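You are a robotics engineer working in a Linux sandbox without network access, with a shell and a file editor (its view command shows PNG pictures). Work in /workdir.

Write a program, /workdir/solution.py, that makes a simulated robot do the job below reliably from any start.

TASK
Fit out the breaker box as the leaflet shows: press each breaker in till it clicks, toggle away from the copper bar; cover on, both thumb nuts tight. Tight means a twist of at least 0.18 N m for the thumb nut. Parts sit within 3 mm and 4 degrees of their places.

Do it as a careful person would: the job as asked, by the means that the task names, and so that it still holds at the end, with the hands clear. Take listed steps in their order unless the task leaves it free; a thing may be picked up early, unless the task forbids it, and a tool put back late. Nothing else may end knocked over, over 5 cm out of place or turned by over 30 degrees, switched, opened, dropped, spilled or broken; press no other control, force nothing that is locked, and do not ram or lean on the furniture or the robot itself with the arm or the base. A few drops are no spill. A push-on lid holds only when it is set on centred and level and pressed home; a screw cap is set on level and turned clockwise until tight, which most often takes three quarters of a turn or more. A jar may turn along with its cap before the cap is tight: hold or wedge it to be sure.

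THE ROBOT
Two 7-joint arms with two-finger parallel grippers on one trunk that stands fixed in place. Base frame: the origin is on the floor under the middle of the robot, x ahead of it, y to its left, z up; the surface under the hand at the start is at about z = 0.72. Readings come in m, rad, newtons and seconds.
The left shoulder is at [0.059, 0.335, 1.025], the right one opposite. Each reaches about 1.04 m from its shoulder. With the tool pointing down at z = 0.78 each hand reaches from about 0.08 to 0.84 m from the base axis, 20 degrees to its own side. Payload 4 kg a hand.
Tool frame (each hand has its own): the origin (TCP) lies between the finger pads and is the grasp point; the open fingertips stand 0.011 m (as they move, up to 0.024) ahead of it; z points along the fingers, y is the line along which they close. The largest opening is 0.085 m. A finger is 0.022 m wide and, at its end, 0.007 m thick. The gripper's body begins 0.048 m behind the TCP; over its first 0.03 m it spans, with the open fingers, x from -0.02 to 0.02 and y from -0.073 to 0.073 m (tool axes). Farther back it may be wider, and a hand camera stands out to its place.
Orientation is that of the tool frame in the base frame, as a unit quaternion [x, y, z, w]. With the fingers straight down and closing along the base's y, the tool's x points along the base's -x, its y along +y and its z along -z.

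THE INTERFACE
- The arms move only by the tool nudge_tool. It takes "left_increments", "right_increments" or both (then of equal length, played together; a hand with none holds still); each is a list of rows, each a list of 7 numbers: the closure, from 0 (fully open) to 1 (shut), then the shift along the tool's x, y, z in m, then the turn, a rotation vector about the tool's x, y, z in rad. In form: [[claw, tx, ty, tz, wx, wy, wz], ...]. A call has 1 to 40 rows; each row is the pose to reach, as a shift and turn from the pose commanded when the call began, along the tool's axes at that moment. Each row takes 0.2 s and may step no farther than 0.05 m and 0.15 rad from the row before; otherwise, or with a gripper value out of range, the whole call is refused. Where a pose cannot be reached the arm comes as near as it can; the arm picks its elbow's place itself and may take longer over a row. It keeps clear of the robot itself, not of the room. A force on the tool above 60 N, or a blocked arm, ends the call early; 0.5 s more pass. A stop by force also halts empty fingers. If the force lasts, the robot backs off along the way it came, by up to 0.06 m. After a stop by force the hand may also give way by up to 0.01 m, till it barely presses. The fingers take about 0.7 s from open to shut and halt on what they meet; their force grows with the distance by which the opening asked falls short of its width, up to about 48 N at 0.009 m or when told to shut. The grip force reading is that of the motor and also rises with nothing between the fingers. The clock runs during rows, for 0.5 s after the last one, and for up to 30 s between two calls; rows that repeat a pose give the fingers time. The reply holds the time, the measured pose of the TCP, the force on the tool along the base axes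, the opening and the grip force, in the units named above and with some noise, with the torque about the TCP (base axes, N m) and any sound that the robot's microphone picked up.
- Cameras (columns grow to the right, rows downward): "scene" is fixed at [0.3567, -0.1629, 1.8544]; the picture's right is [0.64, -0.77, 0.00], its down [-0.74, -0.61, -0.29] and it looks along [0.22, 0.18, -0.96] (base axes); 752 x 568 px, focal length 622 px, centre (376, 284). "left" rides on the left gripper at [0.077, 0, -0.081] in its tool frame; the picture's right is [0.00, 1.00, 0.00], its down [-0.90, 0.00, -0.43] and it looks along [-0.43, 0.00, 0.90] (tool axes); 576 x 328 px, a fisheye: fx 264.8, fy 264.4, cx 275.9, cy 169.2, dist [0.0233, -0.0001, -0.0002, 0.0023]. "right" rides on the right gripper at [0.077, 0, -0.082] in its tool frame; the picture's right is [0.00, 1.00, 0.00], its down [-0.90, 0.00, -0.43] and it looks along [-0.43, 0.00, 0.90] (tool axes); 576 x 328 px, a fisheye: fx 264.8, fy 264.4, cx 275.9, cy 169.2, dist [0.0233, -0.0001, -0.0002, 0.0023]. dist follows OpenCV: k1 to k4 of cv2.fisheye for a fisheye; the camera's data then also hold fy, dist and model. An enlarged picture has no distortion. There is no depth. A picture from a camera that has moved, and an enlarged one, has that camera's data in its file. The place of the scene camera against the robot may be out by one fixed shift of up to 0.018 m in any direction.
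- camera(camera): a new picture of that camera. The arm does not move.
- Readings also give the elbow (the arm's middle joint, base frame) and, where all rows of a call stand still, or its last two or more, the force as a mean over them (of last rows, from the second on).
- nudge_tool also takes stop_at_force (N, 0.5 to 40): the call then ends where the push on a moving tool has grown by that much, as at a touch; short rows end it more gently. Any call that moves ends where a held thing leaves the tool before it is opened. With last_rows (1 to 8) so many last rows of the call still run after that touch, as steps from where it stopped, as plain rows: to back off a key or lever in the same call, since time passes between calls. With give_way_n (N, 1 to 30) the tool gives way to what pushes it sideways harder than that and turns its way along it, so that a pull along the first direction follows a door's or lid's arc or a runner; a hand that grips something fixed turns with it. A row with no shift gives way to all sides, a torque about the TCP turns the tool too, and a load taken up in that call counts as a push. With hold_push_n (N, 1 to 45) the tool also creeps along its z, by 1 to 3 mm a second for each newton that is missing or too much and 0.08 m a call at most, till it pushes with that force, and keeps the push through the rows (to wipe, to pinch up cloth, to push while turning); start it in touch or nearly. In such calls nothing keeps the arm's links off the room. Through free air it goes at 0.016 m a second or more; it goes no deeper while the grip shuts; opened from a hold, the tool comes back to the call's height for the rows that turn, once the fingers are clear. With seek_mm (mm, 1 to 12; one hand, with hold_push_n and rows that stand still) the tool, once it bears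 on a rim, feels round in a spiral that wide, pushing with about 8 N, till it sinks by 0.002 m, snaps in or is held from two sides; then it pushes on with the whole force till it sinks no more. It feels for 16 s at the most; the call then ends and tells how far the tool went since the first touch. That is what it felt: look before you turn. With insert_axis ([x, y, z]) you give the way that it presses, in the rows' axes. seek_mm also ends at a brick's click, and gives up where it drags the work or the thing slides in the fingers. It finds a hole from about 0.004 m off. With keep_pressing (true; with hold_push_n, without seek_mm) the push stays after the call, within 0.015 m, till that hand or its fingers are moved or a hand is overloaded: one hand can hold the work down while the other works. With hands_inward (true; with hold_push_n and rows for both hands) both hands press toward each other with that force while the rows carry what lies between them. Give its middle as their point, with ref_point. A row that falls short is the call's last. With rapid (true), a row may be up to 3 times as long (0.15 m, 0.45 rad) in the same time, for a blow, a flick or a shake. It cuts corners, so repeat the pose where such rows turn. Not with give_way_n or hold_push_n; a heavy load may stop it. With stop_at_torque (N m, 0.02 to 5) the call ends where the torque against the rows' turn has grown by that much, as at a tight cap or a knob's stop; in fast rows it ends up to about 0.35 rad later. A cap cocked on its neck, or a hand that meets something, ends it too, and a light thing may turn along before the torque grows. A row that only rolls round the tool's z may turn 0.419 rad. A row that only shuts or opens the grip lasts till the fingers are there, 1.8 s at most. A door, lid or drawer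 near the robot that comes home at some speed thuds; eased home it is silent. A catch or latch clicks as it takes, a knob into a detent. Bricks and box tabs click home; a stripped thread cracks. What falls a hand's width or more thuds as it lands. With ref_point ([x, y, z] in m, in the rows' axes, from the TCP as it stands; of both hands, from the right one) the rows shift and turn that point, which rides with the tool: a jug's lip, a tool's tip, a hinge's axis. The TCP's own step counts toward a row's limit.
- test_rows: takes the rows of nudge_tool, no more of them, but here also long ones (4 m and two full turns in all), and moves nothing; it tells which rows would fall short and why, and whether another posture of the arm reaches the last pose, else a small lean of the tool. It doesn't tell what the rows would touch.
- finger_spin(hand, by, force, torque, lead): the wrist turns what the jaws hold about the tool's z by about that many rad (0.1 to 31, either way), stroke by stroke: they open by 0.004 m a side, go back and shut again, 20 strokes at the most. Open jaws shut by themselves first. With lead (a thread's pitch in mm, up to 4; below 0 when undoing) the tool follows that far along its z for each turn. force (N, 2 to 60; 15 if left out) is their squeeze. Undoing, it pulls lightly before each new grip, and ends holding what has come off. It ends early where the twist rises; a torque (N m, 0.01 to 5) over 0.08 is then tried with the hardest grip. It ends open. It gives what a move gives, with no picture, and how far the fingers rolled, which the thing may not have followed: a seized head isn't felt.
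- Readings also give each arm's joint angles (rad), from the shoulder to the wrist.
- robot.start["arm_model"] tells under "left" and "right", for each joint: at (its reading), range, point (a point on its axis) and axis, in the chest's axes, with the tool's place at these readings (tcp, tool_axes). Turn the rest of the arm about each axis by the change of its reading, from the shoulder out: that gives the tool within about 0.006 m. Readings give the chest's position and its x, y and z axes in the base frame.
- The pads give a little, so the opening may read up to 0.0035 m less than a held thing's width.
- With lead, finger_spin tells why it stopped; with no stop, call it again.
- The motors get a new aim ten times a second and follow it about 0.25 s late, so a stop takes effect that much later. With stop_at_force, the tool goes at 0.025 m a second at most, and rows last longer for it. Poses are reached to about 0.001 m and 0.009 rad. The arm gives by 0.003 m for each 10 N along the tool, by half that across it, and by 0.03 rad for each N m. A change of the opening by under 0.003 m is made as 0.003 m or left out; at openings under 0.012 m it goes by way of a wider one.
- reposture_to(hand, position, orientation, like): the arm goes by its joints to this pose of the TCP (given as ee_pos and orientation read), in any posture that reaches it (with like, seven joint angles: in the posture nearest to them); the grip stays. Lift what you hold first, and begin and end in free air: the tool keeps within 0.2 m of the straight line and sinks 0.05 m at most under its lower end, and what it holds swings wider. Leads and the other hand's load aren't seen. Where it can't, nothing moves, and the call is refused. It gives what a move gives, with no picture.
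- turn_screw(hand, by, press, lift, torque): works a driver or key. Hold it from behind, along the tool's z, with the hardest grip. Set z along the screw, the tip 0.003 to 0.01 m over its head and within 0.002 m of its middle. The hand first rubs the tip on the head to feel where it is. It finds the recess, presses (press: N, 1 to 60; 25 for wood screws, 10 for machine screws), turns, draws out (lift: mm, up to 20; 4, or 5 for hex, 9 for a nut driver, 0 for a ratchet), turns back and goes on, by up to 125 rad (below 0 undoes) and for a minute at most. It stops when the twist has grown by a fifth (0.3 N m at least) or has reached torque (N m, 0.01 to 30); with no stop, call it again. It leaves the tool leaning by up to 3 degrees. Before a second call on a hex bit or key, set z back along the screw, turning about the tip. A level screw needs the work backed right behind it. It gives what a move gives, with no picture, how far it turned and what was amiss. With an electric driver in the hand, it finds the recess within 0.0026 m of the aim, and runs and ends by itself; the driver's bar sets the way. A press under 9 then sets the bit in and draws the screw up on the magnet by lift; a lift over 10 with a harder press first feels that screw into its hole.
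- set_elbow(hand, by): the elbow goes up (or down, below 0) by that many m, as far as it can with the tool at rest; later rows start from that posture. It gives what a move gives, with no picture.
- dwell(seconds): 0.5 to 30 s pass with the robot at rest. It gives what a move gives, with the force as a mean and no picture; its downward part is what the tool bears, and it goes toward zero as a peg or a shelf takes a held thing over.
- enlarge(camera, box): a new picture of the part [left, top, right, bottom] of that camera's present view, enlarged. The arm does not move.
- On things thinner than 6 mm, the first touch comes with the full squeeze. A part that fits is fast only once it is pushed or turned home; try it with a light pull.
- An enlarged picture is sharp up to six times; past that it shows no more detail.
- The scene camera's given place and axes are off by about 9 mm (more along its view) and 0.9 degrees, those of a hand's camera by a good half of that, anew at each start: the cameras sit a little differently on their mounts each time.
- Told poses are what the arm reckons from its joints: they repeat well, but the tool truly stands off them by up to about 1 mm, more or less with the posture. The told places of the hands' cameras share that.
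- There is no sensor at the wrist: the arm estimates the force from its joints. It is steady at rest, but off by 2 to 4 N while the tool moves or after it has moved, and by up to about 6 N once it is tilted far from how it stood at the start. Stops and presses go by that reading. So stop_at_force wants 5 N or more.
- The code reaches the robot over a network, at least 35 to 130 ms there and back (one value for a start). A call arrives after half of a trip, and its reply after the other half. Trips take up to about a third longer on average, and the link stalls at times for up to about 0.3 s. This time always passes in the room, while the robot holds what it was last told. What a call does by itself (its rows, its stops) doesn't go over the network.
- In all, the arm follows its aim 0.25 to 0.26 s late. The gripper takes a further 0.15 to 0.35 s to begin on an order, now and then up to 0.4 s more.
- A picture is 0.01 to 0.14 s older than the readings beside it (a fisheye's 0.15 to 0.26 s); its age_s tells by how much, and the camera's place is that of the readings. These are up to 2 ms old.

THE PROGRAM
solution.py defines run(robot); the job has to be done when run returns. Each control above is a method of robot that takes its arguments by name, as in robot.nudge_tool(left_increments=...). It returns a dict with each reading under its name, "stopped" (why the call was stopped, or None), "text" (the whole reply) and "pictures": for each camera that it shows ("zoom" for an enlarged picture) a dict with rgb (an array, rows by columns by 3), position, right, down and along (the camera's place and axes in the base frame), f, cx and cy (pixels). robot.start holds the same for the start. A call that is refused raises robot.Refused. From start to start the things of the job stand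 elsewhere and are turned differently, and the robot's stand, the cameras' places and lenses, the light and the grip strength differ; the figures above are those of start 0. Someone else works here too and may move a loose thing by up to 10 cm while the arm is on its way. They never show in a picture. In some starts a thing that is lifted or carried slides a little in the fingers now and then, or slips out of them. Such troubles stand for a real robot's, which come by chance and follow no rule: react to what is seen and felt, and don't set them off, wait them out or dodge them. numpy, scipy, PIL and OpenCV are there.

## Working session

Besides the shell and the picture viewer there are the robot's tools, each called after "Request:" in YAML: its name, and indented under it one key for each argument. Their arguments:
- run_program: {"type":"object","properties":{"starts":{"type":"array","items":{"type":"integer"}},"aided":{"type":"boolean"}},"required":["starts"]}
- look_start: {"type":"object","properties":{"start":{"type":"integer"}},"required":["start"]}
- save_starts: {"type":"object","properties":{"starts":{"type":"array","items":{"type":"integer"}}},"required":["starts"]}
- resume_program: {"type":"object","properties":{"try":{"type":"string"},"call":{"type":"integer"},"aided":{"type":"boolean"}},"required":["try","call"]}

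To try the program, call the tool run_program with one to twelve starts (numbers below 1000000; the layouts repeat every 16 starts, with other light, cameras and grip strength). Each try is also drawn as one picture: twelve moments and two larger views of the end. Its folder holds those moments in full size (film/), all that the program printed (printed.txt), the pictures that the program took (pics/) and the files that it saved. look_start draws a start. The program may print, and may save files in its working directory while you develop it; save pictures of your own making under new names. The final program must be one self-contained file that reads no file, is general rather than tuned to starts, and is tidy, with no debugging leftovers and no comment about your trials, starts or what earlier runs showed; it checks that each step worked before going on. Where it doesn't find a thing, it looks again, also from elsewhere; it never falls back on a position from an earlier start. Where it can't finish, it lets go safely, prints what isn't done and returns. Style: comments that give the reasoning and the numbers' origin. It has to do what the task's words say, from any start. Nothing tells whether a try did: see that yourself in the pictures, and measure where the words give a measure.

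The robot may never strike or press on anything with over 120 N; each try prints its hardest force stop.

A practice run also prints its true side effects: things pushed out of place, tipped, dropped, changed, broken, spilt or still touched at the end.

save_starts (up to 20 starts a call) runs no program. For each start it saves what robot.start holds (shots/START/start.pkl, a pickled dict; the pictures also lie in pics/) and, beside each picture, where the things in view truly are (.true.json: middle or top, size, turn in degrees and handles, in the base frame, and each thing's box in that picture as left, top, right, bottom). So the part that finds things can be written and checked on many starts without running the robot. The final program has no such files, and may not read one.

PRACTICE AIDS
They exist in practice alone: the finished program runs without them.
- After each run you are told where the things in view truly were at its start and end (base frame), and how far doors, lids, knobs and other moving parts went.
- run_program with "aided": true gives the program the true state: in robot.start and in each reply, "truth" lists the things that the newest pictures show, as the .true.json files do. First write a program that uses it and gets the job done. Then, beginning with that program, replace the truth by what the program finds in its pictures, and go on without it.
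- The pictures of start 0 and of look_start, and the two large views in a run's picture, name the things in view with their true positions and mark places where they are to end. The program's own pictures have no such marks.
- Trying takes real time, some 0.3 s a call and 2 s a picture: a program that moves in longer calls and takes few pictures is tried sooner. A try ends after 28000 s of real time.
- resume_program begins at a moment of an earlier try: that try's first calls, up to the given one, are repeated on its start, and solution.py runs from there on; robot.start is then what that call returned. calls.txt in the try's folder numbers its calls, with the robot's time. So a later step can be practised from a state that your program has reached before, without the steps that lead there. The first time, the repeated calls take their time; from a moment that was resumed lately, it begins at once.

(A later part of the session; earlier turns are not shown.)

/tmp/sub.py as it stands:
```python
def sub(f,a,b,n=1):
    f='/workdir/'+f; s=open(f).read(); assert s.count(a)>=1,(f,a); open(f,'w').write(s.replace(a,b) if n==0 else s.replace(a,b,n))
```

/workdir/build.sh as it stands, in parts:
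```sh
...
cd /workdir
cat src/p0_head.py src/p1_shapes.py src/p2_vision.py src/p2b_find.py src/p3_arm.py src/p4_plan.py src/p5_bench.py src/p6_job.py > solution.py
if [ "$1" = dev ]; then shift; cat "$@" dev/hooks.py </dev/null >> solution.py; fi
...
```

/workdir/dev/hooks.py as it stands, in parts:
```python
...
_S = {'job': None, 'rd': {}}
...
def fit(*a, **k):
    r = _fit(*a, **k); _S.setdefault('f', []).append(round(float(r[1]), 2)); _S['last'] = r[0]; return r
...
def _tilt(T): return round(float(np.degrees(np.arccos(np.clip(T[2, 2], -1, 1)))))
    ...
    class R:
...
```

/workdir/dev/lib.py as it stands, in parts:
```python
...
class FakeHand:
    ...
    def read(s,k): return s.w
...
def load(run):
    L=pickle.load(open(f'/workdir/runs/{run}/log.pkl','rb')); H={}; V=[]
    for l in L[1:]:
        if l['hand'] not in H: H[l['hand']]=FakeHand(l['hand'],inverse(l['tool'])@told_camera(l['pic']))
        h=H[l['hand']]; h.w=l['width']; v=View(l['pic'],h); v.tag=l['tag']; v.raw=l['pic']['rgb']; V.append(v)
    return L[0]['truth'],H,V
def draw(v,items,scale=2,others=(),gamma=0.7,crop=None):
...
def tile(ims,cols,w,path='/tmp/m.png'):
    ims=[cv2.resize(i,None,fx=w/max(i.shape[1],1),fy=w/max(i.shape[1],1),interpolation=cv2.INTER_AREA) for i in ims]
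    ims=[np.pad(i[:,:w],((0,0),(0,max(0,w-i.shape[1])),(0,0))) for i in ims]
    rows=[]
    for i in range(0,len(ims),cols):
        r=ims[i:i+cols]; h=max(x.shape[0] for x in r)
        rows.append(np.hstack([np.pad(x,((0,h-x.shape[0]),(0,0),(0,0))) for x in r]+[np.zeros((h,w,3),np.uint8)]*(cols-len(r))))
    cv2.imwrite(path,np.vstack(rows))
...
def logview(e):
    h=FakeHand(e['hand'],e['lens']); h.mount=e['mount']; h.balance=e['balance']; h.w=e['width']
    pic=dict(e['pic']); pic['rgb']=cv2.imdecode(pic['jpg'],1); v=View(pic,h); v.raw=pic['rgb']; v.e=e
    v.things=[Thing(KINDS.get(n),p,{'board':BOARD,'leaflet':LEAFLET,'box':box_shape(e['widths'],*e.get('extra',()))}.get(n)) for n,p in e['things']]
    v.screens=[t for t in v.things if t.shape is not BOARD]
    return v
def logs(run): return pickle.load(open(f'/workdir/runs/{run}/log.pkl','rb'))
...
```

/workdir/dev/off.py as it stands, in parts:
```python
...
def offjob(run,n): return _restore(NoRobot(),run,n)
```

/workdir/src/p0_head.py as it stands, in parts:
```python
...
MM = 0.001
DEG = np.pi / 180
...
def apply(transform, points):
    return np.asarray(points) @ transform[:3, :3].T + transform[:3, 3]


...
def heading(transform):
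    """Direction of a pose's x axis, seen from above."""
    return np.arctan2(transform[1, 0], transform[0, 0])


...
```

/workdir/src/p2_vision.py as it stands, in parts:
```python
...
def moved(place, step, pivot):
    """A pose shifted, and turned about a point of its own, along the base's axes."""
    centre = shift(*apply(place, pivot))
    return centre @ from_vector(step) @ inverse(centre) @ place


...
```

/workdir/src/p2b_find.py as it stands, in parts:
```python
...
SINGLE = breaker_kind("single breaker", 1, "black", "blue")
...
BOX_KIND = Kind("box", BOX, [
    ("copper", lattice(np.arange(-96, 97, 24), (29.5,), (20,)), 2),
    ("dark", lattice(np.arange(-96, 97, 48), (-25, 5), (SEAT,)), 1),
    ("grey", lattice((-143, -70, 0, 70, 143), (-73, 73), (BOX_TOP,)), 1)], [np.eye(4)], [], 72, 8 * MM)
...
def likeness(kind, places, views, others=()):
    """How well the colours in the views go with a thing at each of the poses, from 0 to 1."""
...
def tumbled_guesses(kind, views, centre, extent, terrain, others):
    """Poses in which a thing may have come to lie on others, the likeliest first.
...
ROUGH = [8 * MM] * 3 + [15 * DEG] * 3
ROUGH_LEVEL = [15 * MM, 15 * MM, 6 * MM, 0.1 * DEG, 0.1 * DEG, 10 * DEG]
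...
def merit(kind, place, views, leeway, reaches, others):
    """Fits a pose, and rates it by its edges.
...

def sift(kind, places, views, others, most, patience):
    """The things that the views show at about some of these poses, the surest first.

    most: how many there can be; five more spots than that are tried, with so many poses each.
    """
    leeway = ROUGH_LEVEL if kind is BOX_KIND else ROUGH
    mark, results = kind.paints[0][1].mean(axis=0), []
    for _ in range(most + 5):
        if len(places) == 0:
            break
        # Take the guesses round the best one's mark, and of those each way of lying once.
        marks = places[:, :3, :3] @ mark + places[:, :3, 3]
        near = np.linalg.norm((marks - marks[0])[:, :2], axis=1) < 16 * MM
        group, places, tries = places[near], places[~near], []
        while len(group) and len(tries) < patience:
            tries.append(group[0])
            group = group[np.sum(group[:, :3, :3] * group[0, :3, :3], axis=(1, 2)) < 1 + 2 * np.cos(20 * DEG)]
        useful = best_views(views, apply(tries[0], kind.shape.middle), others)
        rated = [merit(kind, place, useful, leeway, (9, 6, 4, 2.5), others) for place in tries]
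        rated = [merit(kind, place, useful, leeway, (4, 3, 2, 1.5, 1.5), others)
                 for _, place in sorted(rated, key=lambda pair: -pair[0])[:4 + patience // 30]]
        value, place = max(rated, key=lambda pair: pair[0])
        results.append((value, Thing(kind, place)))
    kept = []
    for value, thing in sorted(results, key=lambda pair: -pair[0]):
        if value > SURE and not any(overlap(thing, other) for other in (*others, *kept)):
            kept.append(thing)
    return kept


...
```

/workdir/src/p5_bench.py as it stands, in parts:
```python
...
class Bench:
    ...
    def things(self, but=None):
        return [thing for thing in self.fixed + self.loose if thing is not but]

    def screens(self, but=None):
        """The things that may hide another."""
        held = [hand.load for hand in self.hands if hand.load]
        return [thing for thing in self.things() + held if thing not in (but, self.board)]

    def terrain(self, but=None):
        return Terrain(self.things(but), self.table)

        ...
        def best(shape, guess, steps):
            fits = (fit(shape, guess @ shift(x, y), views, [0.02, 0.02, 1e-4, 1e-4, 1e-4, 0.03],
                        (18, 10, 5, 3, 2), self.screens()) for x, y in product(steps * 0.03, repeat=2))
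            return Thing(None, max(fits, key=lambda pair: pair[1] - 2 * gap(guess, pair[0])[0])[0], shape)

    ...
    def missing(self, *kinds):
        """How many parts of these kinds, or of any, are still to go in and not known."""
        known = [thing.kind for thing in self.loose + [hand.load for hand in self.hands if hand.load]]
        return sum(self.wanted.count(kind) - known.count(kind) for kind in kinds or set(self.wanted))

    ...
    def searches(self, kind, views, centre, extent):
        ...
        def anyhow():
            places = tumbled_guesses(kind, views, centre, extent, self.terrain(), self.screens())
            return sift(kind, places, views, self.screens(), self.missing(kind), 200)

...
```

```bash
cd /workdir && sed -n 300,540p src/p6_job.py; cat /tmp/t23.py; cat dev/hooks.py dev/off.py
```

```text
        if not self.check_hold(hand, view):
            raise Trouble(f"the {hand.load.kind.name} does not sit in the fingers as it should")
        if not self.check_box([view]):
            raise Trouble("the box is not where it was", self.box.middle)

    def lower(self, hand, place, force=6):
        """Moves the held part to a pose till it touches, and tells how high over that it ended."""
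        self.mind_load(hand, hand.feel(place @ inverse(hand.hold), force, 4.5 * MM))
        return hand.load.pose[2, 3] - place[2, 3]

    @staticmethod
    def is_fast(hand):
        """Eases off, and tries the held part with a light pull.

        4 mm of the arm's give make 10 N at most, which leaves the box standing.
        """
        hand.play([hand.commanded], settle=7, hold_push_n=1)
        hand.commanded = start = hand.tool
        hand.play([shift(z=4 * MM) @ start], settle=3)
        rise = hand.tool[2, 3] - start[2, 3]
        if rise < 1.8 * MM:
            hand.play([start], settle=2)
        return rise < 1.8 * MM


# ---------------------------------------------------------------------------- the job

class Job(Handler):
    """The steps of the leaflet."""

    def __init__(self, robot):
        super().__init__(robot)
        self.widths, self.covered, self.nuts = [], False, []       # what the box holds
        self.steps = [("finding the parts", self.prepare),
                      *((f"the {kind.name} in place {k + 1}", partial(self.fit_breaker, kind))
                        for k, kind in enumerate(ROW)),
                      ("the cover", self.put_cover_on),
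                      ("the left thumb nut", partial(self.fit_nut, -1)),
                      ("the right thumb nut", partial(self.fit_nut, 1))]

    def insist(self, step):
        """Does a step; after trouble it frees the hands, looks again and starts over."""
        texts, where, self.doubt = [], None, 0
        while len(texts) < 14:
            try:
                if texts and self.board:
                    self.free_hands()
                    self.take_stock(where)
                step()
                return True
            except (Trouble, ValueError) as trouble:           # the latter: a fit with nothing to go by
                print(f"Trouble: {trouble}.")
                where, self.doubt = getattr(trouble, "where", None), texts.count(str(trouble))
                texts.append(str(trouble))
        return False

    def finish(self):
        """Lets go of everything and takes the hands away from the work."""
        for action in (self.free_hands, self.free_hands,
                       *(partial(self.move, hand, self.berth(hand)) for hand in self.hands)):
            try:
                action()
            except Trouble as trouble:
                print(f"Trouble: {trouble}.")

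    def prepare(self):
        self.find_box()
        self.take_stock()

    def note(self, kind):
        """Notes that a part has become one with the box."""
        self.wanted.remove(kind)
        self.box.shape = box_shape(self.widths, self.covered, self.nuts)

    def fit_breaker(self, kind):
        seat = shift(*slot_seat(sum(self.widths), kind.slots) * MM)
        hand = self.fetch(kind, seat, 85 * MM)
        hand.clicked = False
        # It comes down 2.5 mm clear of its neighbour, to just over the 5.5 mm high dividers.
        clear = shift(2.5 * MM * bool(self.widths))
        if self.lower(hand, self.box.pose @ seat @ clear @ shift(z=16 * MM), 8) > 3 * MM:
            raise Trouble(f"the {kind.name} met something over its slot", self.box.middle)
        for aside in (0, 1.2, -1.2):
            self.aim(hand)
            goal = self.box.pose @ seat @ shift(aside * MM)
            if not self.held_right(hand, goal):
                raise Trouble(f"the {kind.name} has slid in the fingers")
            self.lower(hand, shift(z=10 * MM) @ goal, 10)
            # In its slot it meets the clip 2 mm over its seat; on a divider it stands 7 mm over.
            if self.lower(hand, shift(z=-1 * MM) @ goal) < 5 * MM:
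                break
            self.lower(hand, shift(z=16 * MM) @ goal @ clear, 20)
        else:
            raise Trouble(f"the {kind.name} does not go down into its slot", self.box.middle)
        for push in (14, 22, 30, 38, 45):  # a push fit takes up to 45 N
            if not hand.clicked:
                hand.play([hand.commanded], settle=7, hold_push_n=push)
        if not hand.clicked:               # the arm gives 3 mm for 10 N, so this makes it 53 N
            hand.play([shift(z=-2.5 * MM) @ hand.commanded], settle=3)
        hand.play([hand.commanded], settle=9, hold_push_n=2)
        if not hand.clicked and not self.is_fast(hand):
            raise Trouble(f"the {kind.name} did not click in", self.box.middle)
        self.widths.append(kind.slots)
        self.note(kind)
        self.let_go(hand)

    def put_cover_on(self):
        seat = shift(z=BOX_TOP * MM)
        self.check_box(self.look_at(self.box.middle, 0.28))
        hand = self.fetch(COVER_KIND, seat, 32 * MM)
        # Its holes leave the studs 1.5 mm all round. On a stud or a breaker it stands 11 mm high.
        for x, y in ((0, 0), (0, 1.5), (0, -1.5), (1.5, 0), (-1.5, 0)):
            self.lower(hand, self.box.pose @ seat @ shift(x * MM, y * MM, 16 * MM), 10)
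            if self.lower(hand, self.box.pose @ seat @ shift(x * MM, y * MM, -1.5 * MM)) < 4.5 * MM:
                break
            self.lower(hand, self.box.pose @ seat @ shift(z=25 * MM), 20)
            self.aim(hand)
        else:
            raise Trouble("the cover does not go down over the studs", self.box.middle)
        cover = hand.load
        self.let_go(hand)
        self.loose.append(cover)
        for look in (lambda: [hand.look()], lambda: self.look_round(self.box.middle, 0.28)):
            views = look()
            self.check_box(views)
            if self.confirm(cover, views) and np.all(np.less(gap(self.box.pose @ seat, cover.pose), (4 * MM, 1.5 * DEG))):
                self.loose.remove(cover)
                self.covered = True
                return self.note(COVER_KIND)
        raise Trouble("the cover does not lie flat on the box", self.box.middle)

    def fit_nut(self, side):
        seat = shift(side * STUD_X * MM, 0, NUT_SEAT * MM)
        if side not in self.nuts:
            self.start_nut(seat)
            self.nuts.append(side)
            self.note(NUT_KIND)
        self.tighten(self.find_on_stud(side, seat))
        if (inverse(self.box.pose @ seat) @ self.find_on_stud(side, seat))[2, 3] > 2.5 * MM:
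            raise Trouble("the thumb nut is not down on the cover")

    def start_nut(self, seat):
        """Sets a nut on a stud and turns it till the thread has taken it."""
        top = seat @ shift(z=(STUD_TOP - NUT_SEAT) * MM)
        for nut in self.loose:             # one that was lost on the stud may be fast on it
            place = inverse(self.box.pose @ top) @ nut.pose
            if nut.kind is NUT_KIND and np.linalg.norm(place[:2, 3]) < 3 * MM and place[2, 2] > 0.98:
                return self.loose.remove(nut)
        hand = self.fetch(NUT_KIND, top, 25 * MM)
        back = self.wind_back(hand, top)
        # The thread takes a nut that is up to 2.5 mm off the stud's axis.
        for x, y in ((0, 0), (2, 0), (-2, 0), (0, 2), (0, -2)):
            self.lower(hand, self.box.pose @ top @ shift(z=18 * MM) @ back, 20)
            self.aim(hand)
            goal = self.box.pose @ top @ shift(x * MM, y * MM) @ back
            if not self.held_right(hand, goal):
                raise Trouble("the thumb nut has slid in the fingers")
            self.lower(hand, shift(z=5 * MM) @ goal, 10)
            self.lower(hand, shift(z=-6 * MM) @ goal)
            hand.play([hand.commanded], settle=5, hold_push_n=6)
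            nut = hand.commanded @ hand.hold
            self.mind_load(hand, hand.play([nut @ turn(z=-angle) @ inverse(hand.hold) for angle in np.linspace(0, 2, 16)],
                                           hold_push_n=6))
            if self.is_fast(hand):
                return self.let_go(hand)
            self.lift(hand, 12 * MM)
        raise Trouble("the thumb nut does not take the thread", hand.load.middle)

    def wind_back(self, hand, top):
        """Turns the held nut over its stud till the last joint has 2 rad to go clockwise. Gives that turn.

        Where there is a choice, the camera is brought to the outer side, from which it sees the box.
        """
        def stance(yaw):
            return self.box.pose @ top @ shift(z=25 * MM) @ turn(z=yaw) @ inverse(hand.hold)

        roll = hand.kinematics.sense * hand.read("joint angles")[6]
        yaws = roll - np.linspace(0.4 - JOINT_HIGH[6], JOINT_HIGH[6] - 2.3, 13)
        yaw = max(yaws, key=lambda yaw: stance(yaw)[:3, 0] @ (self.box.pose[:3, :3] @ unit(top[:3, 3])) - 0.1 * abs(yaw))
        self.mind_load(hand, hand.play([stance(angle) for angle in np.linspace(0, yaw, 8)], settle=1))
        return turn(z=yaw)

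    def find_on_stud(self, side, seat):
        """The pose of a nut that was put on its stud, as seen from two sides."""
        views = self.look_round(apply(self.box.pose @ seat, NUT.middle), 0.2, 0.12)
        self.check_box(views)
        value, place = max((merit(NUT_KIND, self.box.pose @ seat @ shift(z=height * MM), views, ON_STUD, FINE, ())
                            for height in (0, THREAD / 2, THREAD)), key=lambda pair: pair[0])
        if value > SURE:
            return place
        if self.doubt:                     # not there at a second look either
            self.nuts.remove(side)
            self.wanted.append(NUT_KIND)
            self.box.shape = box_shape(self.widths, self.covered, self.nuts)
        raise Trouble("the thumb nut is not on its stud", place[:3, 3])

    def tighten(self, nut):
        """Runs the nut at a pose down its thread, and tightens it."""
        # With the tips 9 mm over the hub's end, the fingers turn over the breakers' noses.
        grasps = [grasp for grasp in GRASPS[NUT_KIND] if grasp.final]
        tools = np.array([nut @ shift(z=1.5 * MM) @ grasp.tool for grasp in grasps])
        costs = self.doubted(grasp_costs(self.hands, None, tools, None, free=True)
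                             + [[2 * gap(hand.tool, tool)[0] + 0.2 * gap(hand.tool, tool)[1] for tool in tools]
                                for hand in self.hands])
        h, g = np.unravel_index(costs.argmin(), costs.shape)
        hand, tool = self.hands[h], tools[g]
        hand.grasp, hand.opening = grasps[g], grasps[g].opening * MM
        self.travel(hand, shift(z=35 * MM) @ tool)
        view = hand.look(apply(nut, NUT.middle), 40 * MM)
        value, seen = merit(NUT_KIND, nut, [view], FLAT, FINE, ())
        hand.commanded, tool = view.tool, shift(*(seen - nut)[:2, 3]) @ tool
        if value > SURE:
            hand.play([shift(z=20 * MM) @ tool], settle=2)
            hand.commanded = hand.tool
            hand.feel(tool, 8)
        if not hand.is_at(tool):
            raise Trouble("the fingers do not get round the thumb nut")
        # 0.18 N m are asked for. The wrist's reckoning is good to 0.1, and the pads slip from 0.5.
        for _ in range(6):
            reply = hand.call("finger_spin", hand=hand.name, by=31, lead=1.0, torque=0.3)
            tight = "torque" in (reply["stopped"] or "") and reply["fingers rolled"] < 1.5
            if tight:
                hand.call("finger_spin", hand=hand.name, by=1.5, lead=1.0, torque=0.4)
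                break
        hand.commanded, hand.opening = hand.tool, hand.read("grip_width")
        self.let_go(hand)
        if not tight:
            raise Trouble("the thumb nut does not get tight")


def run(robot):
    job = Job(robot)
    while job.steps and job.insist(job.steps[0][1]):
        job.steps.pop(0)
    job.finish()
    print("Not done: " + ", ".join(name for name, _ in job.steps) if job.steps else "Done.")
exec(open('/workdir/dev/off.py').read())
_lib=open('/workdir/dev/lib.py').read(); exec(_lib[_lib.index('np.set_print'):])
run='028_start37'
S=pickle.load(open(f'/workdir/runs/{run}/snaps.pkl','rb')); n=max(k for k in S if k!='start' and k<174)
job=offjob(run,n); L=logs(run); vs=[logview(L[i]) for i in (42,43,44)]
job.fixed=vs[2].things[:3]; job.box,job.board=job.fixed[:2]; job.loose=vs[2].things[3:]
t0=time.time(); P=tumbled_guesses(SINGLE,vs,np.array([.6,0]),np.array([.3,.3]),job.terrain(),job.screens()); print(len(P),time.time()-t0)
mk=P[:,:3,:3]@SINGLE.paints[0][1].mean(0)+P[:,:3,3]; print(np.unique((mk*1e3).round(),axis=0,return_counts=True))
_clr(); F=sift(SINGLE,P,vs,job.screens(),1,200); print(time.time()-t0,sorted(_S['m'])[::-1][:12],[(t.middle*1e3,_tilt(t.pose)) for t in F])
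th=F[0]; job.loose.append(th); print(job.confirm(th,vs),_S['m'][0],th.middle*1e3,_tilt(th.pose))
tile([draw(v,[(th.shape,th.pose)],3,job.screens(th),crop=120) for v in vs],3,450)
seat=shift(*slot_seat(3,1)*MM); plan=Plan(job.hands,job.terrain(),SINGLE,job.box.pose@seat,job.resting_places(SINGLE))
c=job.pick_costs(plan,th,np.minimum(plan.onward,25)); print([(h,plan.grasps[g].width,plan.grasps[g].tool[:3,2].round(1),c[h,g].round(1)) for h,g in zip(*np.nonzero(np.isfinite(c)))])


# ======== development hooks (not part of the final program)
import pickle, time, sys, traceback
np.set_printoptions(precision=1, suppress=True, linewidth=200)
_LOG, _TXT = [], open('log.txt', 'w')
_S = {'job': None, 'rd': {}}
def _say(*a):
    print(f"{_S['rd'].get('time_s', 0):7.1f}", *a, file=_TXT, flush=True)
def _v(T): 
    v = to_vector(T); return np.r_[v[:3] * 1e3, v[3:] / DEG]
_call = Hand.call
def _call2(self, control, **kw):
    _S['rd'] = self.readings
    r = _call(self, control, **kw)
    _S['n'] = _S.get('n', 0) + 1
    if _S['n'] > 1300: raise SystemError('too long')
    if control == 'enlarge':
        job = _S['job']; pic = dict(r['pictures']['zoom'])
        pic['jpg'] = cv2.imencode('.png', pic.pop('rgb'))[1]
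        who = [f.name for f in traceback.extract_stack()[-6:-1]]
        _LOG.append(dict(pic=pic, hand=self.name, lens=self.lens, mount=self.mount, balance=self.balance, width=self.read('grip_width'), who=who, n=_S['n'],
                         hold=self.hold, load=self.load and self.load.kind.name, truth=r.get('truth'), widths=list(job.widths), extra=(job.covered, list(job.nuts)),
                         things=[(t.kind.name if t.kind else ('board' if t.shape is BOARD else 'leaflet'), t.pose) for t in job.things()]))
        _say(f"#{_S['n']} pic {len(_LOG)-1}", self.name[0], who[-2], who[-3])
    else:
        opts = {k: v for k, v in kw.items() if 'increments' not in k and k not in ('hand', 'position', 'orientation', 'like')}
        if opts or r.get('stopped') or r.get('heard') or control != 'nudge_tool':
            extra = {k: r[k] for k in ('heard', 'fingers rolled', 'strokes') if k in r}
            _say(f"#{_S['n']}", control[:6], self.name[0], opts, 'p', self.tool[:3, 3] * 1e3, 'F', np.array(self.read('wrist_force')), 'w', round(self.read('grip_width') * 1e3, 1), extra or '', (r.get('stopped') or '').replace('the force on the tool changed by as much as was asked','TOUCH').replace('stopped in ','').split(';')[0])
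    return r
Hand.call = _call2
def _wrap(cls, name, before=None, after=None):
    f = getattr(cls, name)
    def g(self, *a, **k):
        s = before(self, *a, **k) if before else None
        try: r = f(self, *a, **k)
        except Trouble as t:
            if not getattr(t, 'said', 0): _say('TROUBLE in', name, t.args, t.where is not None and t.where * 1e3); t.said = 1
            raise
        if after: after(self, s, r, *a, **k)
        return r
    setattr(cls, name, g)
_merit = merit
def merit(*a, **k):
    r = _merit(*a, **k); _S.setdefault('m', []).append(round(float(r[0]), 2)); return r
_fit = fit
def fit(*a, **k):
    r = _fit(*a, **k); _S.setdefault('f', []).append(round(float(r[1]), 2)); _S['last'] = r[0]; return r
def _clr(): _S['m'] = []; _S['f'] = []
def _tilt(T): return round(float(np.degrees(np.arccos(np.clip(T[2, 2], -1, 1)))))
_wrap(Job, 'pick', lambda s, h, t, g: _say('PICK', h.name, t.kind.name, t.middle * 1e3, 'tilt', _tilt(t.pose), 'width', g.width, 'final', g.final, 'fwd', g.tool[:3, 2], 'tooltilt', 180 - _tilt(t.pose @ g.tool)))
_wrap(Job, 'confirm', lambda s, t, v: (_clr(), t.pose)[1], lambda s, p, r, t, v: _say(' confirm', t.kind.name, r, _S['m'][0], len(_S['m']), _S['m'][-2:], _v(inverse(p) @ t.pose)))
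_wrap(Job, 'check_hold', lambda s, h, v=None: _clr(), lambda s, p, r, h, v=None: _say(' hold', r, _S['f'][0], max(_S['f']), len(_S['f']), _v(h.hold @ h.grasp.tool)))
_wrap(Job, 'find_on_stud', lambda s, *a: _clr(), lambda s, p, r, side, seat: _say(' ON STUD', _S['m'], _v(inverse(s.box.pose @ seat) @ r)))
_isf = Job.is_fast
def _isf2(hand):
    r = _isf(hand); _say(' FAST', r); return r
Job.is_fast = staticmethod(_isf2)
_wrap(Job, 'check_box', lambda s, v: (_clr(), s.box.pose)[1], lambda s, p, r, v: _say(' box', r, _S['f'][0] if _S['f'] else 0, max(_S['f'], default=0), len(_S['f']), _v(inverse(p) @ s.box.pose)[[0, 1, 2, 5]]))
_wrap(Job, 'tune_camera', lambda s, h: _clr(), lambda s, p, r, h: _say('TUNE', h.name, _v(h.mount), _S['f'][-3:], s.box.pose[:3, 3] * 1e3, round(heading(s.box.pose) / DEG, 2), h.balance * 100))
_wrap(Job, 'find_fixtures', lambda s, v: _clr(), lambda s, p, r, v: _say('FIXTURES', _S['f'][:6], len(_S['f']), [_v(inverse(s.box.pose) @ t.pose)[[0, 1, 5]] for t in s.fixed[1:]]))
_wrap(Job, 'update', None, lambda s, p, r, v, **k: _say('STOCK', k or '', [(t.kind.name[:3], (t.middle * 1e3).round().astype(int).tolist(), _tilt(t.pose)) for t in s.loose], 'missing', [k.name for k in set(s.wanted) if s.missing(k)]))
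_wrap(Job, 'unwind', lambda s, h: _say('UNWIND', h.name, h.tool[:3, 3] * 1e3, h.read('joint angles')))
_wrap(Job, 'lower', None, lambda s, p, r, h, place, *a, **k: _say(' lower ->', round(r * 1e3, 1), 'in box', _v(inverse(s.box.pose) @ h.load.pose)))
_wrap(Job, 'drag', lambda s, h, t, tool, way: _say('DRAG', h.name, t.kind.name, t.middle * 1e3, way[0] * 1e3, way[-1] * 1e3, 'tooltilt', 180 - _tilt(tool), round(time.process_time(), 1)))
_wrap(Job, 'wind_back', None, lambda s, p, r, h, top: _say('WIND', h.name, round(heading(r) / DEG), h.read('joint angles'), h.tool[:2, 0] * 100))
for _n in ('set_aside', 'fit_breaker', 'put_cover_on', 'start_nut', 'tighten', 'make_room', 'take_stock', 'free_hands', 'put_down'):
    _wrap(Job, _n, lambda s, *a, _n=_n, **k: _say(_n.upper(), round(time.process_time(), 1)))
[_wrap(Job, _n) for _n in ('move', 'aim', 'lift', 'mind_load')]
_KINDS = {k.name: k for k in (DOUBLE, GROUND_FAULT, SINGLE, NUT_KIND, COVER_KIND, BOX_KIND)}
def _name(t): return t.kind.name if t.kind else ('board' if t.shape is BOARD else 'leaflet')
def _snap(job, tag=''):
    st = dict(table=job.table, covered=job.covered, nuts=list(job.nuts), left=len(job.steps), widths=list(job.widths), wanted=[k.name for k in job.wanted], n=_S['n'],
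              fixed=[(_name(t), t.pose) for t in job.fixed], loose=[(_name(t), t.pose) for t in job.loose], readings=dict(job.hands[0].readings),
              hands=[dict(mount=h.mount, balance=h.balance, commanded=h.commanded, opening=h.opening, hold=h.hold, load=h.load and (h.load.kind.name, GRASPS[h.load.kind].index(h.grasp))) for h in job.hands])
    st['readings'].pop('truth', None)
    _S.setdefault('snaps', {})[_S['n']] = st
    _say('SNAP', _S['n'], tag)
def _restore(robot, run, n):
    D = pickle.load(open(f'/workdir/runs/{run}/snaps.pkl', 'rb')); st = D[n]
    class R:
        start = D['start']
        def __getattr__(s, k): return getattr(robot, k)
    job = Job(R()); job.table, job.widths, job.wanted = st['table'], st['widths'], [_KINDS[k] for k in st['wanted']]
    job.covered, job.nuts = st.get('covered', 'cover' not in st['wanted']), st.get('nuts', [-1] * (st['wanted'] == ['thumb nut']))
    job.steps = job.steps[-st.get('left', len(job.wanted)):]; st['fixed'] = st['fixed'][:3]
    mk = lambda n, p: Thing(_KINDS.get(n), p, {'board': BOARD, 'leaflet': LEAFLET, 'box': box_shape(job.widths, job.covered, job.nuts)}.get(n))
    job.fixed, job.loose = [mk(*a) for a in st['fixed']], [mk(*a) for a in st['loose']]
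    job.box, job.board = job.fixed[:2]; job.hands[0].readings.update(st['readings']); _S['n'] = n; _S['start'] = D['start']
    for h, d in zip(job.hands, st['hands']):
        ld = d.pop('load'); h.__dict__.update(d)
        if ld: h.load = Thing(_KINDS[ld[0]], h.tool @ h.hold); h.grasp = GRASPS[h.load.kind][ld[1]]
    return job
[_wrap(Job, _n, lambda s, *a: _snap(s, s.steps[0][0])) for _n in ('fit_breaker', 'put_cover_on', 'fit_nut')]
def _go_on(robot, run, n):
    job = _restore(robot, run, n)
    while job.steps and job.insist(job.steps[0][1]): job.steps.pop(0)
    job.finish(); print('left', len(job.steps))
_wrap(Job, 'fetch', None, lambda s, p, r, *a: _snap(s, 'fetched'))
_init = Job.__init__
def _init2(self, robot): _S['job'] = self; _S['start'] = robot.start; _init(self, robot)
Job.__init__ = _init2
_run = run
def run(robot):
    try: globals().get('_test', _run)(robot)
    except Exception: _say(traceback.format_exc()); raise
    finally:
        _say('END cpu', time.process_time()); pickle.dump(_LOG, open('log.pkl', 'wb')); pickle.dump({**_S.get('snaps', {}), 'start': _S.get('start')}, open('snaps.pkl', 'wb'))
# offline: the whole dev build, without a robot
import os, pickle
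os.chdir('/tmp')
_src=''.join(open(f'/workdir/src/{f}').read() for f in sorted(os.listdir('/workdir/src')) if f.endswith('.py'))+open('/workdir/dev/hooks.py').read()
exec(compile(_src,'sol','exec'))
class NoRobot:
    class Refused(Exception): pass
def offjob(run,n): return _restore(NoRobot(),run,n)
```

```bash
cd /workdir && ls runs/028_start37 | head -20; cat dev/lib.py | head -70; grep -n "" runs/028_start37/log.txt | sed -n 150,200p | cut -c1-220
```

```text
calls.txt
film
film.png
log.pkl
log.txt
pics
printed.txt
snaps.pkl
solution.py
import pickle,sys,time
src=''.join(open(f'/workdir/src/{f}').read() for f in ('p0_head.py','p1_shapes.py','p2_vision.py','p2b_find.py','p3_arm.py','p4_plan.py'))
exec(compile(src,'sol','exec'))
np.set_printoptions(precision=2,suppress=True,linewidth=170)
class FakeHand:
    def __init__(s,name,lens): s.name=name; s.lens=lens; s.mount=np.eye(4); s.w=0.085
    def read(s,k): return s.w
class T:
    def __init__(s,shape,pose): s.shape=shape; s.pose=pose
def load(run):
    L=pickle.load(open(f'/workdir/runs/{run}/log.pkl','rb')); H={}; V=[]
    for l in L[1:]:
        if l['hand'] not in H: H[l['hand']]=FakeHand(l['hand'],inverse(l['tool'])@told_camera(l['pic']))
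        h=H[l['hand']]; h.w=l['width']; v=View(l['pic'],h); v.tag=l['tag']; v.raw=l['pic']['rgb']; V.append(v)
    return L[0]['truth'],H,V
def draw(v,items,scale=2,others=(),gamma=0.7,crop=None):
    im=(255*(v.raw[:,:,::-1]/255.)**gamma).astype(np.uint8)
    im=cv2.resize(im,None,fx=scale,fy=scale,interpolation=cv2.INTER_CUBIC); allp=[]
    for k,(shape,place) in enumerate(items):
        idx=v.visible_edges(shape,place,others)
        px=(v.project(apply(place,shape.points[idx]))+.5)*scale-.5; allp.append(px)
        for p in px: cv2.circle(im,tuple((p*16).astype(int)),14,[(0,0,255),(0,255,0),(255,0,255),(0,255,255),(255,255,0)][k%5],-1,cv2.LINE_AA,4)
    if crop is not None:
        p=np.vstack(allp)
        if len(p):
            a=np.maximum(p.min(0)-crop,0).astype(int); b=(p.max(0)+crop).astype(int); im=im[a[1]:b[1],a[0]:b[0]]
    return im
def tile(ims,cols,w,path='/tmp/m.png'):
    ims=[cv2.resize(i,None,fx=w/max(i.shape[1],1),fy=w/max(i.shape[1],1),interpolation=cv2.INTER_AREA) for i in ims]
    ims=[np.pad(i[:,:w],((0,0),(0,max(0,w-i.shape[1])),(0,0))) for i in ims]
    rows=[]
    for i in range(0,len(ims),cols):
        r=ims[i:i+cols]; h=max(x.shape[0] for x in r)
        rows.append(np.hstack([np.pad(x,((0,h-x.shape[0]),(0,0),(0,0))) for x in r]+[np.zeros((h,w,3),np.uint8)]*(cols-len(r))))
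    cv2.imwrite(path,np.vstack(rows))
def true_box(truth):
    c=[t for t in truth if t['name']=='breaker box'][0]['centre']
    return shift(c[0],c[1],0.732)@turn(z=-np.pi/2)
KINDS={k.name:k for k in (DOUBLE,GROUND_FAULT,SINGLE,NUT_KIND,COVER_KIND,BOX_KIND)}
def logview(e):
    h=FakeHand(e['hand'],e['lens']); h.mount=e['mount']; h.balance=e['balance']; h.w=e['width']
    pic=dict(e['pic']); pic['rgb']=cv2.imdecode(pic['jpg'],1); v=View(pic,h); v.raw=pic['rgb']; v.e=e
    v.things=[Thing(KINDS.get(n),p,{'board':BOARD,'leaflet':LEAFLET,'box':box_shape(e['widths'],*e.get('extra',()))}.get(n)) for n,p in e['things']]
    v.screens=[t for t in v.things if t.shape is not BOARD]
    return v
def logs(run): return pickle.load(open(f'/workdir/runs/{run}/log.pkl','rb'))
def label(im,s):
    im=np.ascontiguousarray(im); cv2.putText(im,str(s),(5,int(im.shape[1]/18)+4),0,im.shape[1]/650,(0,0,255),max(1,im.shape[1]//350)); return im
def V6(T): v=to_vector(T); return np.r_[v[:3]*1e3,v[3:]/DEG]
def surveys(names=None):
    """(name, views, truth, box, screens) of the first sweep of logged runs"""
    M=pickle.load(open('/workdir/dev/mounts.pkl','rb'))
    import glob,os
    for run in names or sorted(os.path.basename(os.path.dirname(p)) for p in glob.glob('/workdir/runs/0[01]*/log.pkl')):
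        if run<'008': continue
        if run[:3]=='008':
            s=int(run[9:]); truth,H,V=load(run)
            for n,h in H.items():
                h.mount,B=M[s,n]; vs=[v for v in V if v.hand is h and v.tag=='box']
                P=apply(B,lattice((-140,-120,120,140),(-9,9),(66,))); c=np.median(np.vstack([v.sample(v.rgb,v.project(P))[v.shows(P)] for v in vs]),0); h.balance=np.float32(c.mean()/c)
            vs=[v for v in V if v.tag=='survey']
        else:
            L=logs(run); es=[e for e in L if e['who'][-3]=='sweep'][:8]; vs=[logview(e) for e in es]; B=es[0]['things'][0][1]
            truth=list({(t['name'],tuple(np.round(t['centre'],2))):t for e in es for t in e['truth'] or []}.values())
        yield run,vs,truth,B,[Thing(BOX_KIND,B),Thing(None,B@shift(0.04,0.21,-.012),LEAFLET)]
150:  309.7  confirm single breaker True 0.91 2 [0.91, 0.91] [-1.3 -0.9  1.9 -0.  -0.  -0.1]
151:  313.2 #151 nudge_ l {'stop_at_force': 8} p [ 384.1 -241.4  821.2] F [ 0.5 -0.2 -0.1] w 54.2  
152:  314.9 #152 nudge_ l {'stop_at_force': 8} p [ 385.6 -241.7  796.4] F [0.1 1.4 0.5] w 54.2  
153:  318.2 #154 nudge_ l {'stop_at_force': 20} p [ 385.2 -241.6  828.7] F [ 1.   0.  -1.9] w 0.0  row 1 (left hand): the held thing left the tool
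154:  319.4 TROUBLE in mind_load ('the single breaker slipped in the left hand',) [ 385.3 -241.7  790.8]
155:  319.4 FREE_HANDS 40.3
156:  323.7 #156 nudge_ l {'stop_at_force': 20} p [ 385.2 -241.6  919.6] F [ 1.3  0.2 -0.9] w 0.0  
157:  323.7 TAKE_STOCK 40.3
158:  325.4 #158 pic 38 l look_at look_round
159:  329.6 #160 pic 39 l look_at look_round
160:  329.6  box True 0.92 0.92 5 [ 0.1  0.4 -0.  -0.2]
161:  329.6  confirm single breaker True 0.95 2 [0.95, 0.95] [-0.   0.1 -0.   0.1  0.  -0. ]
162:  329.6 STOCK  [('gro', [519, 286, 745], 90), ('sin', [501, 364, 745], 90), ('sin', [462, 167, 741], 78), ('sin', [686, 198, 745], 90), ('cov', [595, -360, 754], 0), ('thu', [796, -380, 741], 0), ('thu', [719, -158, 
163:  329.6 SNAP 160 the single breaker in place 3
164:  329.6 FIT_BREAKER 42.1
165:  329.6 PICK left single breaker [ 393.7 -248.2  756.7] tilt 0 width 40 final True fwd [ 0.  0. -1.] tooltilt 0
166:  338.2 #162 pic 40 l come_over pick
167:  338.2  confirm single breaker True 0.93 2 [0.93, 0.93] [ 0.  -0.2  1.   0.  -0.   0. ]
168:  341.6 #164 nudge_ l {'stop_at_force': 8} p [ 393.1 -247.6  820.2] F [ 1.6 -0.2  0.7] w 54.2  
169:  343.4 #165 nudge_ l {'stop_at_force': 8} p [ 394.4 -248.4  795.6] F [ 1.6 -1.  -0.2] w 54.2  
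170:  347.1 #167 nudge_ l {'stop_at_force': 20} p [ 394.2 -247.8  831.2] F [ 1.8 -0.1 -3.5] w 40.2  
171:  347.1 #168 pic 41 l check_hold g
172:  347.1  hold True 0.99 0.99 1 [-0.3 -0.   0.5 -0.1 -0.2  0.1]
173:  353.9 #170 nudge_ l {} p [595.   -5.7 906.1] F [ 0.4  1.3 -1.6] w 16.4  row 9 (left hand): the held thing left the tool
174:  355.1 TROUBLE in mind_load ('the single breaker slipped in the left hand',) [595.2  -6.  867.7]
175:  355.1 FREE_HANDS 45.0
176:  356.4 #172 nudge_ l {'stop_at_force': 20} p [594.6  -5.8 919.3] F [ 1.3 -0.9 -0.7] w 0.0  
177:  356.4 TAKE_STOCK 45.0
178:  359.7 #174 pic 42 l look_at look_round
179:  362.1 #176 pic 43 l look_at look_round
180:  362.1  box True 0.85 0.85 5 [-0.3 -0.4 -0.   0.1]
181:  362.1  confirm single breaker True 0.86 1 [0.86] [-1.5 -0.3 -0.9  0.2  0.1  0. ]
182:  362.1  confirm cover True 0.98 2 [0.98, 0.98] [-1.2  0.9 -0.8 -0.   0.  -0. ]
183:  362.1  confirm thumb nut True 0.97 74 [0.97, 0.96] [ 0.4  1.1 -1.1  0.  -0.   0.3]
184:  362.1 STOCK  [('gro', [519, 286, 745], 90), ('sin', [501, 364, 745], 90), ('sin', [461, 168, 739], 78), ('sin', [686, 198, 745], 90), ('cov', [596, -359, 753], 0), ('thu', [796, -380, 741], 0), ('thu', [720, -158, 
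185:  374.4 #179 pic 44 l look_at take_stock
186:  374.4  box True 0.78 0.78 5 [ 0.2 -0.1 -0.  -0. ]
187:  374.4  confirm single breaker True 0.87 1 [0.87] [-0.  0. -0.  0.  0. -0.]
188:  374.4  confirm cover True 0.97 2 [0.97, 0.97] [-0.1  0.   0.   0.  -0.   0. ]
189:  374.4  confirm thumb nut True 0.97 72 [0.97, 0.96] [ 0.   0.  -0.   0.   0.   0.3]
190:  374.4 STOCK {'fallen': True} [('gro', [519, 286, 745], 90), ('sin', [501, 364, 745], 90), ('sin', [461, 168, 739], 78), ('sin', [686, 198, 745], 90), ('cov', [596, -359, 753], 0), ('thu', [796, -380, 741], 0), ('th
191:  405.9 #183 pic 45 l look_at sweep
192:  408.0 #185 pic 46 l look_at sweep
193:  410.3 #187 pic 47 l look_at sweep
194:  419.9 #190 pic 48 r look_at sweep
195:  422.0 #192 pic 49 r look_at sweep
196:  424.1 #194 pic 50 r look_at sweep
197:  426.4 #196 pic 51 r look_at sweep
198:  428.6 #198 pic 52 r look_at sweep
199:  428.6  box True 0.93 0.93 5 [ 0.5 -0.3  0.   0.1]
200:  428.6  confirm ground-fault breaker True 0.87 2 [0.87, 0.86] [-0.2 -0.5  0.  -0.1 -0.  -0. ]
```

```bash
cd /workdir && cat > /tmp/t24.py <<'EOF'
exec(open('/workdir/dev/off.py').read())
_lib=open('/workdir/dev/lib.py').read(); exec(_lib[_lib.index('np.set_print'):])
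run='028_start37'
S=pickle.load(open(f'/workdir/runs/{run}/snaps.pkl','rb')); n=max(k for k in S if k!='start' and k<174)
job=offjob(run,n); L=logs(run); vs=[logview(L[i]) for i in (42,43,44)]
job.fixed=vs[2].things[:3]; job.box,job.board=job.fixed[:2]; job.loose=vs[2].things[3:]
P=tumbled_guesses(SINGLE,vs,np.array([.6,0]),np.array([.3,.3]),job.terrain(),job.screens())
mid=P[:,:3,:3]@SINGLE.shape.middle+P[:,:3,3]
d=np.linalg.norm(mid-[.588,-.022,.785],axis=1); print(np.argsort(d)[:15], np.sort(d)[:15]*1e3)
oth=job.screens(); R=[]
for k in np.argsort(d)[:60]:
    v,p=merit(SINGLE,P[k],vs,ROUGH,(9,6,4,2.5),oth); v2,p=merit(SINGLE,p,vs,ROUGH,(4,3,2,1.5,1.5),oth)
    R.append((v2,v,k,p,_S['f'][-1]))
R.sort(key=lambda r:-r[4])
for v2,v,k,p,f in R[:10]: print(round(v2,2),round(v,2),k,f,round(likeness(SINGLE,p[None],vs,oth)[0],2),apply(p,SINGLE.shape.middle)*1e3,_tilt(p),round(heading(p)/DEG))
tile([draw(v,[(SINGLE.shape,R[0][3])],3,oth,crop=160,gamma=0.55) for v in vs],3,520)
EOF
python3 /tmp/t24.py
```

```text
[ 24 133  15 116  78  32 113  72  80  92  41  13  82  17 176] [5.18 5.2  5.91 6.   7.34 7.46 7.53 7.67 7.96 8.16 8.28 8.37 8.42 8.5  9.22]
0.48 0.41 55 0.48 0.94 [582.38 -20.88 786.83] 46 -75
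0.43 0.35 131 0.43 0.87 [586.57 -15.63 782.7 ] 37 -89
0.43 0.37 138 0.43 0.97 [592.29 -18.88 785.33] 33 -85
0.41 0.34 80 0.41 0.97 [586.8  -26.76 787.65] 57 -89
0.39 0.36 10 0.39 0.98 [578.12 -28.5  789.35] 52 93
0.38 0.33 82 0.38 0.96 [582.77 -28.02 791.62] 61 -59
0.37 0.33 24 0.37 0.96 [586.55 -23.11 786.51] 46 -78
0.36 0.31 9 0.36 0.93 [594.   -26.15 791.7 ] 50 -88
0.35 0.29 133 0.35 0.94 [585.02 -27.41 790.39] 51 90
0.35 0.35 92 0.35 0.97 [583.64 -25.96 789.98] 57 -87
```

View /tmp/m.png

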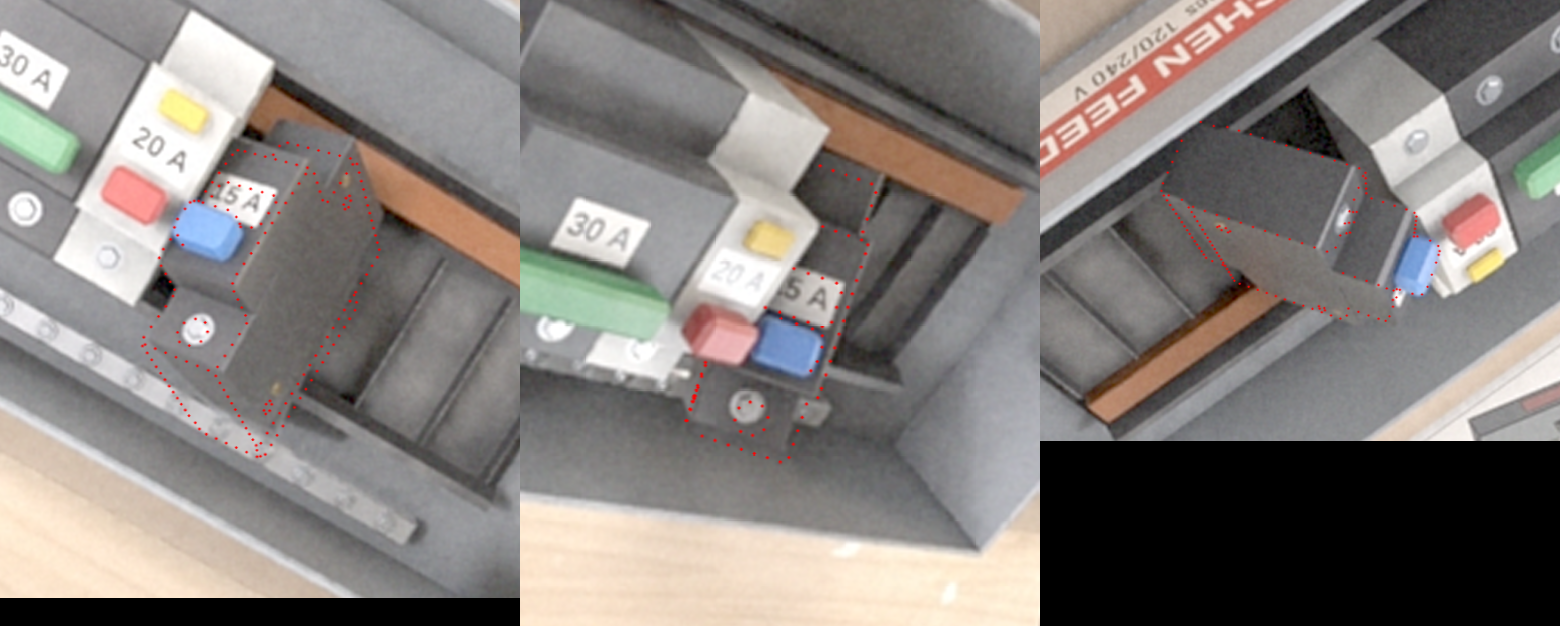

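```bash
cd /workdir && cat >> /tmp/t24.py <<'EOF'
rng=np.random.default_rng(0); best=(R[0][0],R[0][3]); t0=time.time()
for i in range(150):
    g=moved(best[1],np.r_[rng.normal(0,2.5e-3,3),rng.normal(0,5*DEG,3)],SINGLE.paints[0][1].mean(0))
    v,p=merit(SINGLE,g,vs,ROUGH,(6,4,3,2,1.5,1.5),oth)
    if v>best[0]: best=(v,p); print(i,round(v,2),apply(p,SINGLE.shape.middle)*1e3,_tilt(p),round(heading(p)/DEG),[round(fit(SINGLE.shape,p,[w],[1e-5]*6,(1.5,),oth)[1],2) for w in vs])
print(time.time()-t0)
tile([draw(v,[(SINGLE.shape,best[1])],3,oth,crop=160,gamma=0.55) for v in vs],3,520)
pickle.dump(best[1],open('/tmp/true37.pkl','wb'))
EOF
python3 /tmp/t24.py | tail -12
```

```text
0.41 0.34 80 0.41 0.97 [586.8  -26.76 787.65] 57 -89
0.39 0.36 10 0.39 0.98 [578.12 -28.5  789.35] 52 93
0.38 0.33 82 0.38 0.96 [582.77 -28.02 791.62] 61 -59
0.37 0.33 24 0.37 0.96 [586.55 -23.11 786.51] 46 -78
0.36 0.31 9 0.36 0.93 [594.   -26.15 791.7 ] 50 -88
0.35 0.29 133 0.35 0.94 [585.02 -27.41 790.39] 51 90
0.35 0.35 92 0.35 0.97 [583.64 -25.96 789.98] 57 -87
0 0.75 [586.69 -19.32 785.19] 39 -78 [np.float64(0.77), np.float64(0.78), np.float64(0.71)]
2 0.75 [586.69 -19.32 785.18] 39 -78 [np.float64(0.77), np.float64(0.78), np.float64(0.7)]
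52 0.75 [586.69 -19.32 785.2 ] 39 -78 [np.float64(0.77), np.float64(0.78), np.float64(0.7)]
124 0.76 [586.67 -19.35 785.15] 39 -78 [np.float64(0.79), np.float64(0.78), np.float64(0.71)]
8.298236608505249
```

View /tmp/m.png

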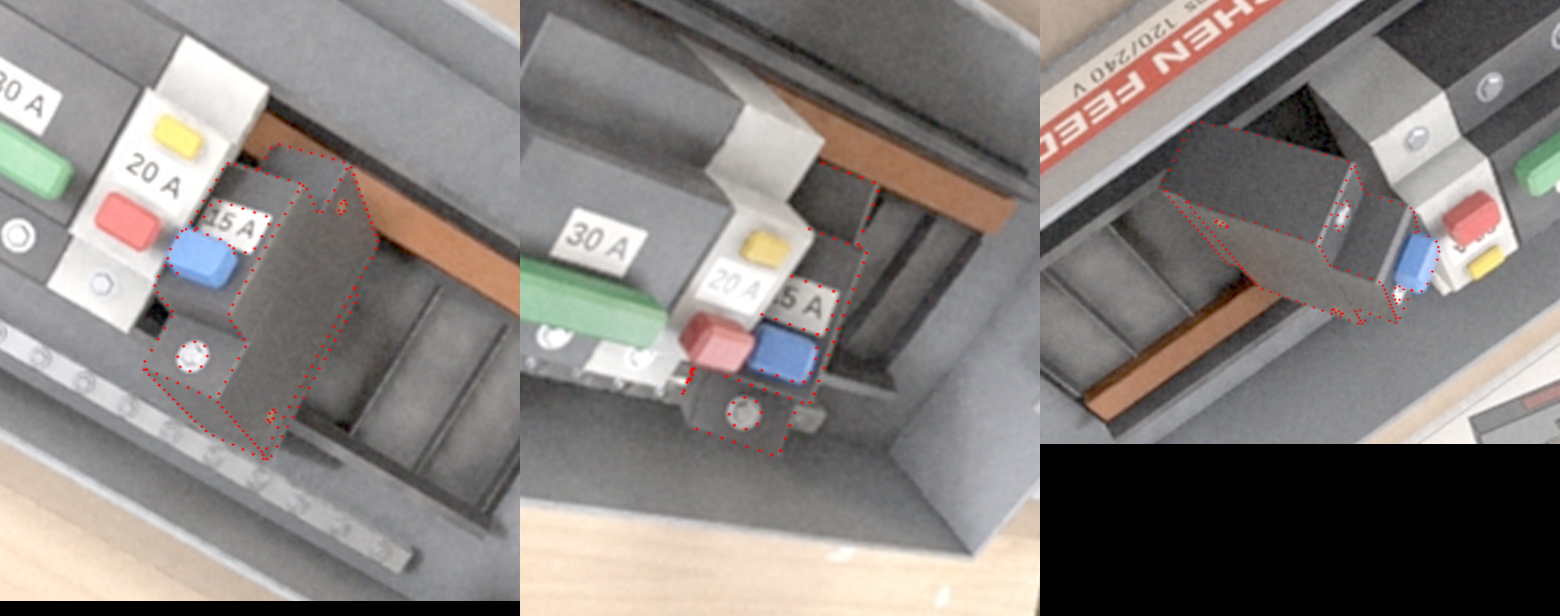

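```bash
cd /workdir && cat > /tmp/e1.py <<'EOF'
exec(open('/tmp/sub.py').read())
sub('src/p2b_find.py','''def sift(kind, places, views, others, most, patience):
    """The things that the views show at about some of these poses, the surest first.

    most: how many there can be; five more spots than that are tried, with so many poses each.
    """
    leeway = ROUGH_LEVEL if kind is BOX_KIND else ROUGH
''','''def sift(kind, places, views, others, most, patience, jostles=0):
    """The things that the views show at about some of these poses, the surest first.

    most: how many there can be; five more spots than that are tried, with so many poses each.
    jostles: how often the best fits are tried anew from close by, as clutter may have misled them.
    """
    leeway, chance = ROUGH_LEVEL if kind is BOX_KIND else ROUGH, np.random.default_rng(0)
''')
sub('src/p2b_find.py','''        rated = [merit(kind, place, useful, leeway, (4, 3, 2, 1.5, 1.5), others)
                 for _, place in sorted(rated, key=lambda pair: -pair[0])[:4 + patience // 30]]
        value, place = max(rated, key=lambda pair: pair[0])
''','''        rated = [merit(kind, place, useful, leeway, (4, 3, 2, 1.5, 1.5), others)
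                 for _, place in sorted(rated, key=lambda pair: -pair[0])[:4 + jostles]]
        for left in range(jostles, 0, -1):
            rated.sort(key=lambda pair: -pair[0])
            for k, (value, place) in enumerate(rated[:left + 2]):
                guess = moved(place, chance.normal(0, [2.5 * MM] * 3 + [6 * DEG] * 3), mark)
                rated[k] = max(rated[k], merit(kind, guess, useful, leeway, (6, 4, 3, 2, 1.5, 1.5), others),
                               key=lambda pair: pair[0])
        value, place = max(rated, key=lambda pair: pair[0])
''')
sub('src/p5_bench.py',"self.missing(kind), 200)","self.missing(kind), 150, 14)")
EOF
python3 /tmp/e1.py; sed -i 's/job.screens(),1,200)/job.screens(),1,150,14)/' /tmp/t23.py; python3 /tmp/t23.py
```

```text
1118 0.5799493789672852
(array([[498., 165., 757.],
       [588.,  -2., 814.],
       [670., 167., 757.]]), array([310, 802,   6]))
17.60808753967285 [0.75, 0.75, 0.75, 0.75, 0.75, 0.75, 0.75, 0.75, 0.75, 0.75, 0.75, 0.75] [(array([586.69, -19.32, 785.18]), 39)]
True 0.75 [586.69 -19.31 785.18] 39
[(np.int64(1), 74, array([-0.6, -0. , -0.8]), np.float64(6.3)), (np.int64(1), 74, array([-0.7, -0. , -0.7]), np.float64(5.2)), (np.int64(1), 74, array([-0.8, -0. , -0.6]), np.float64(6.8)), (np.int64(1), 74, array([-0.9, -0. , -0.3]), np.float64(11.8)), (np.int64(1), 74, array([-0.6, -0. , -0.8]), np.float64(6.3)), (np.int64(1), 74, array([-0.7, -0. , -0.7]), np.float64(5.2)), (np.int64(1), 74, array([-0.8, -0. , -0.6]), np.float64(11.0))]
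```

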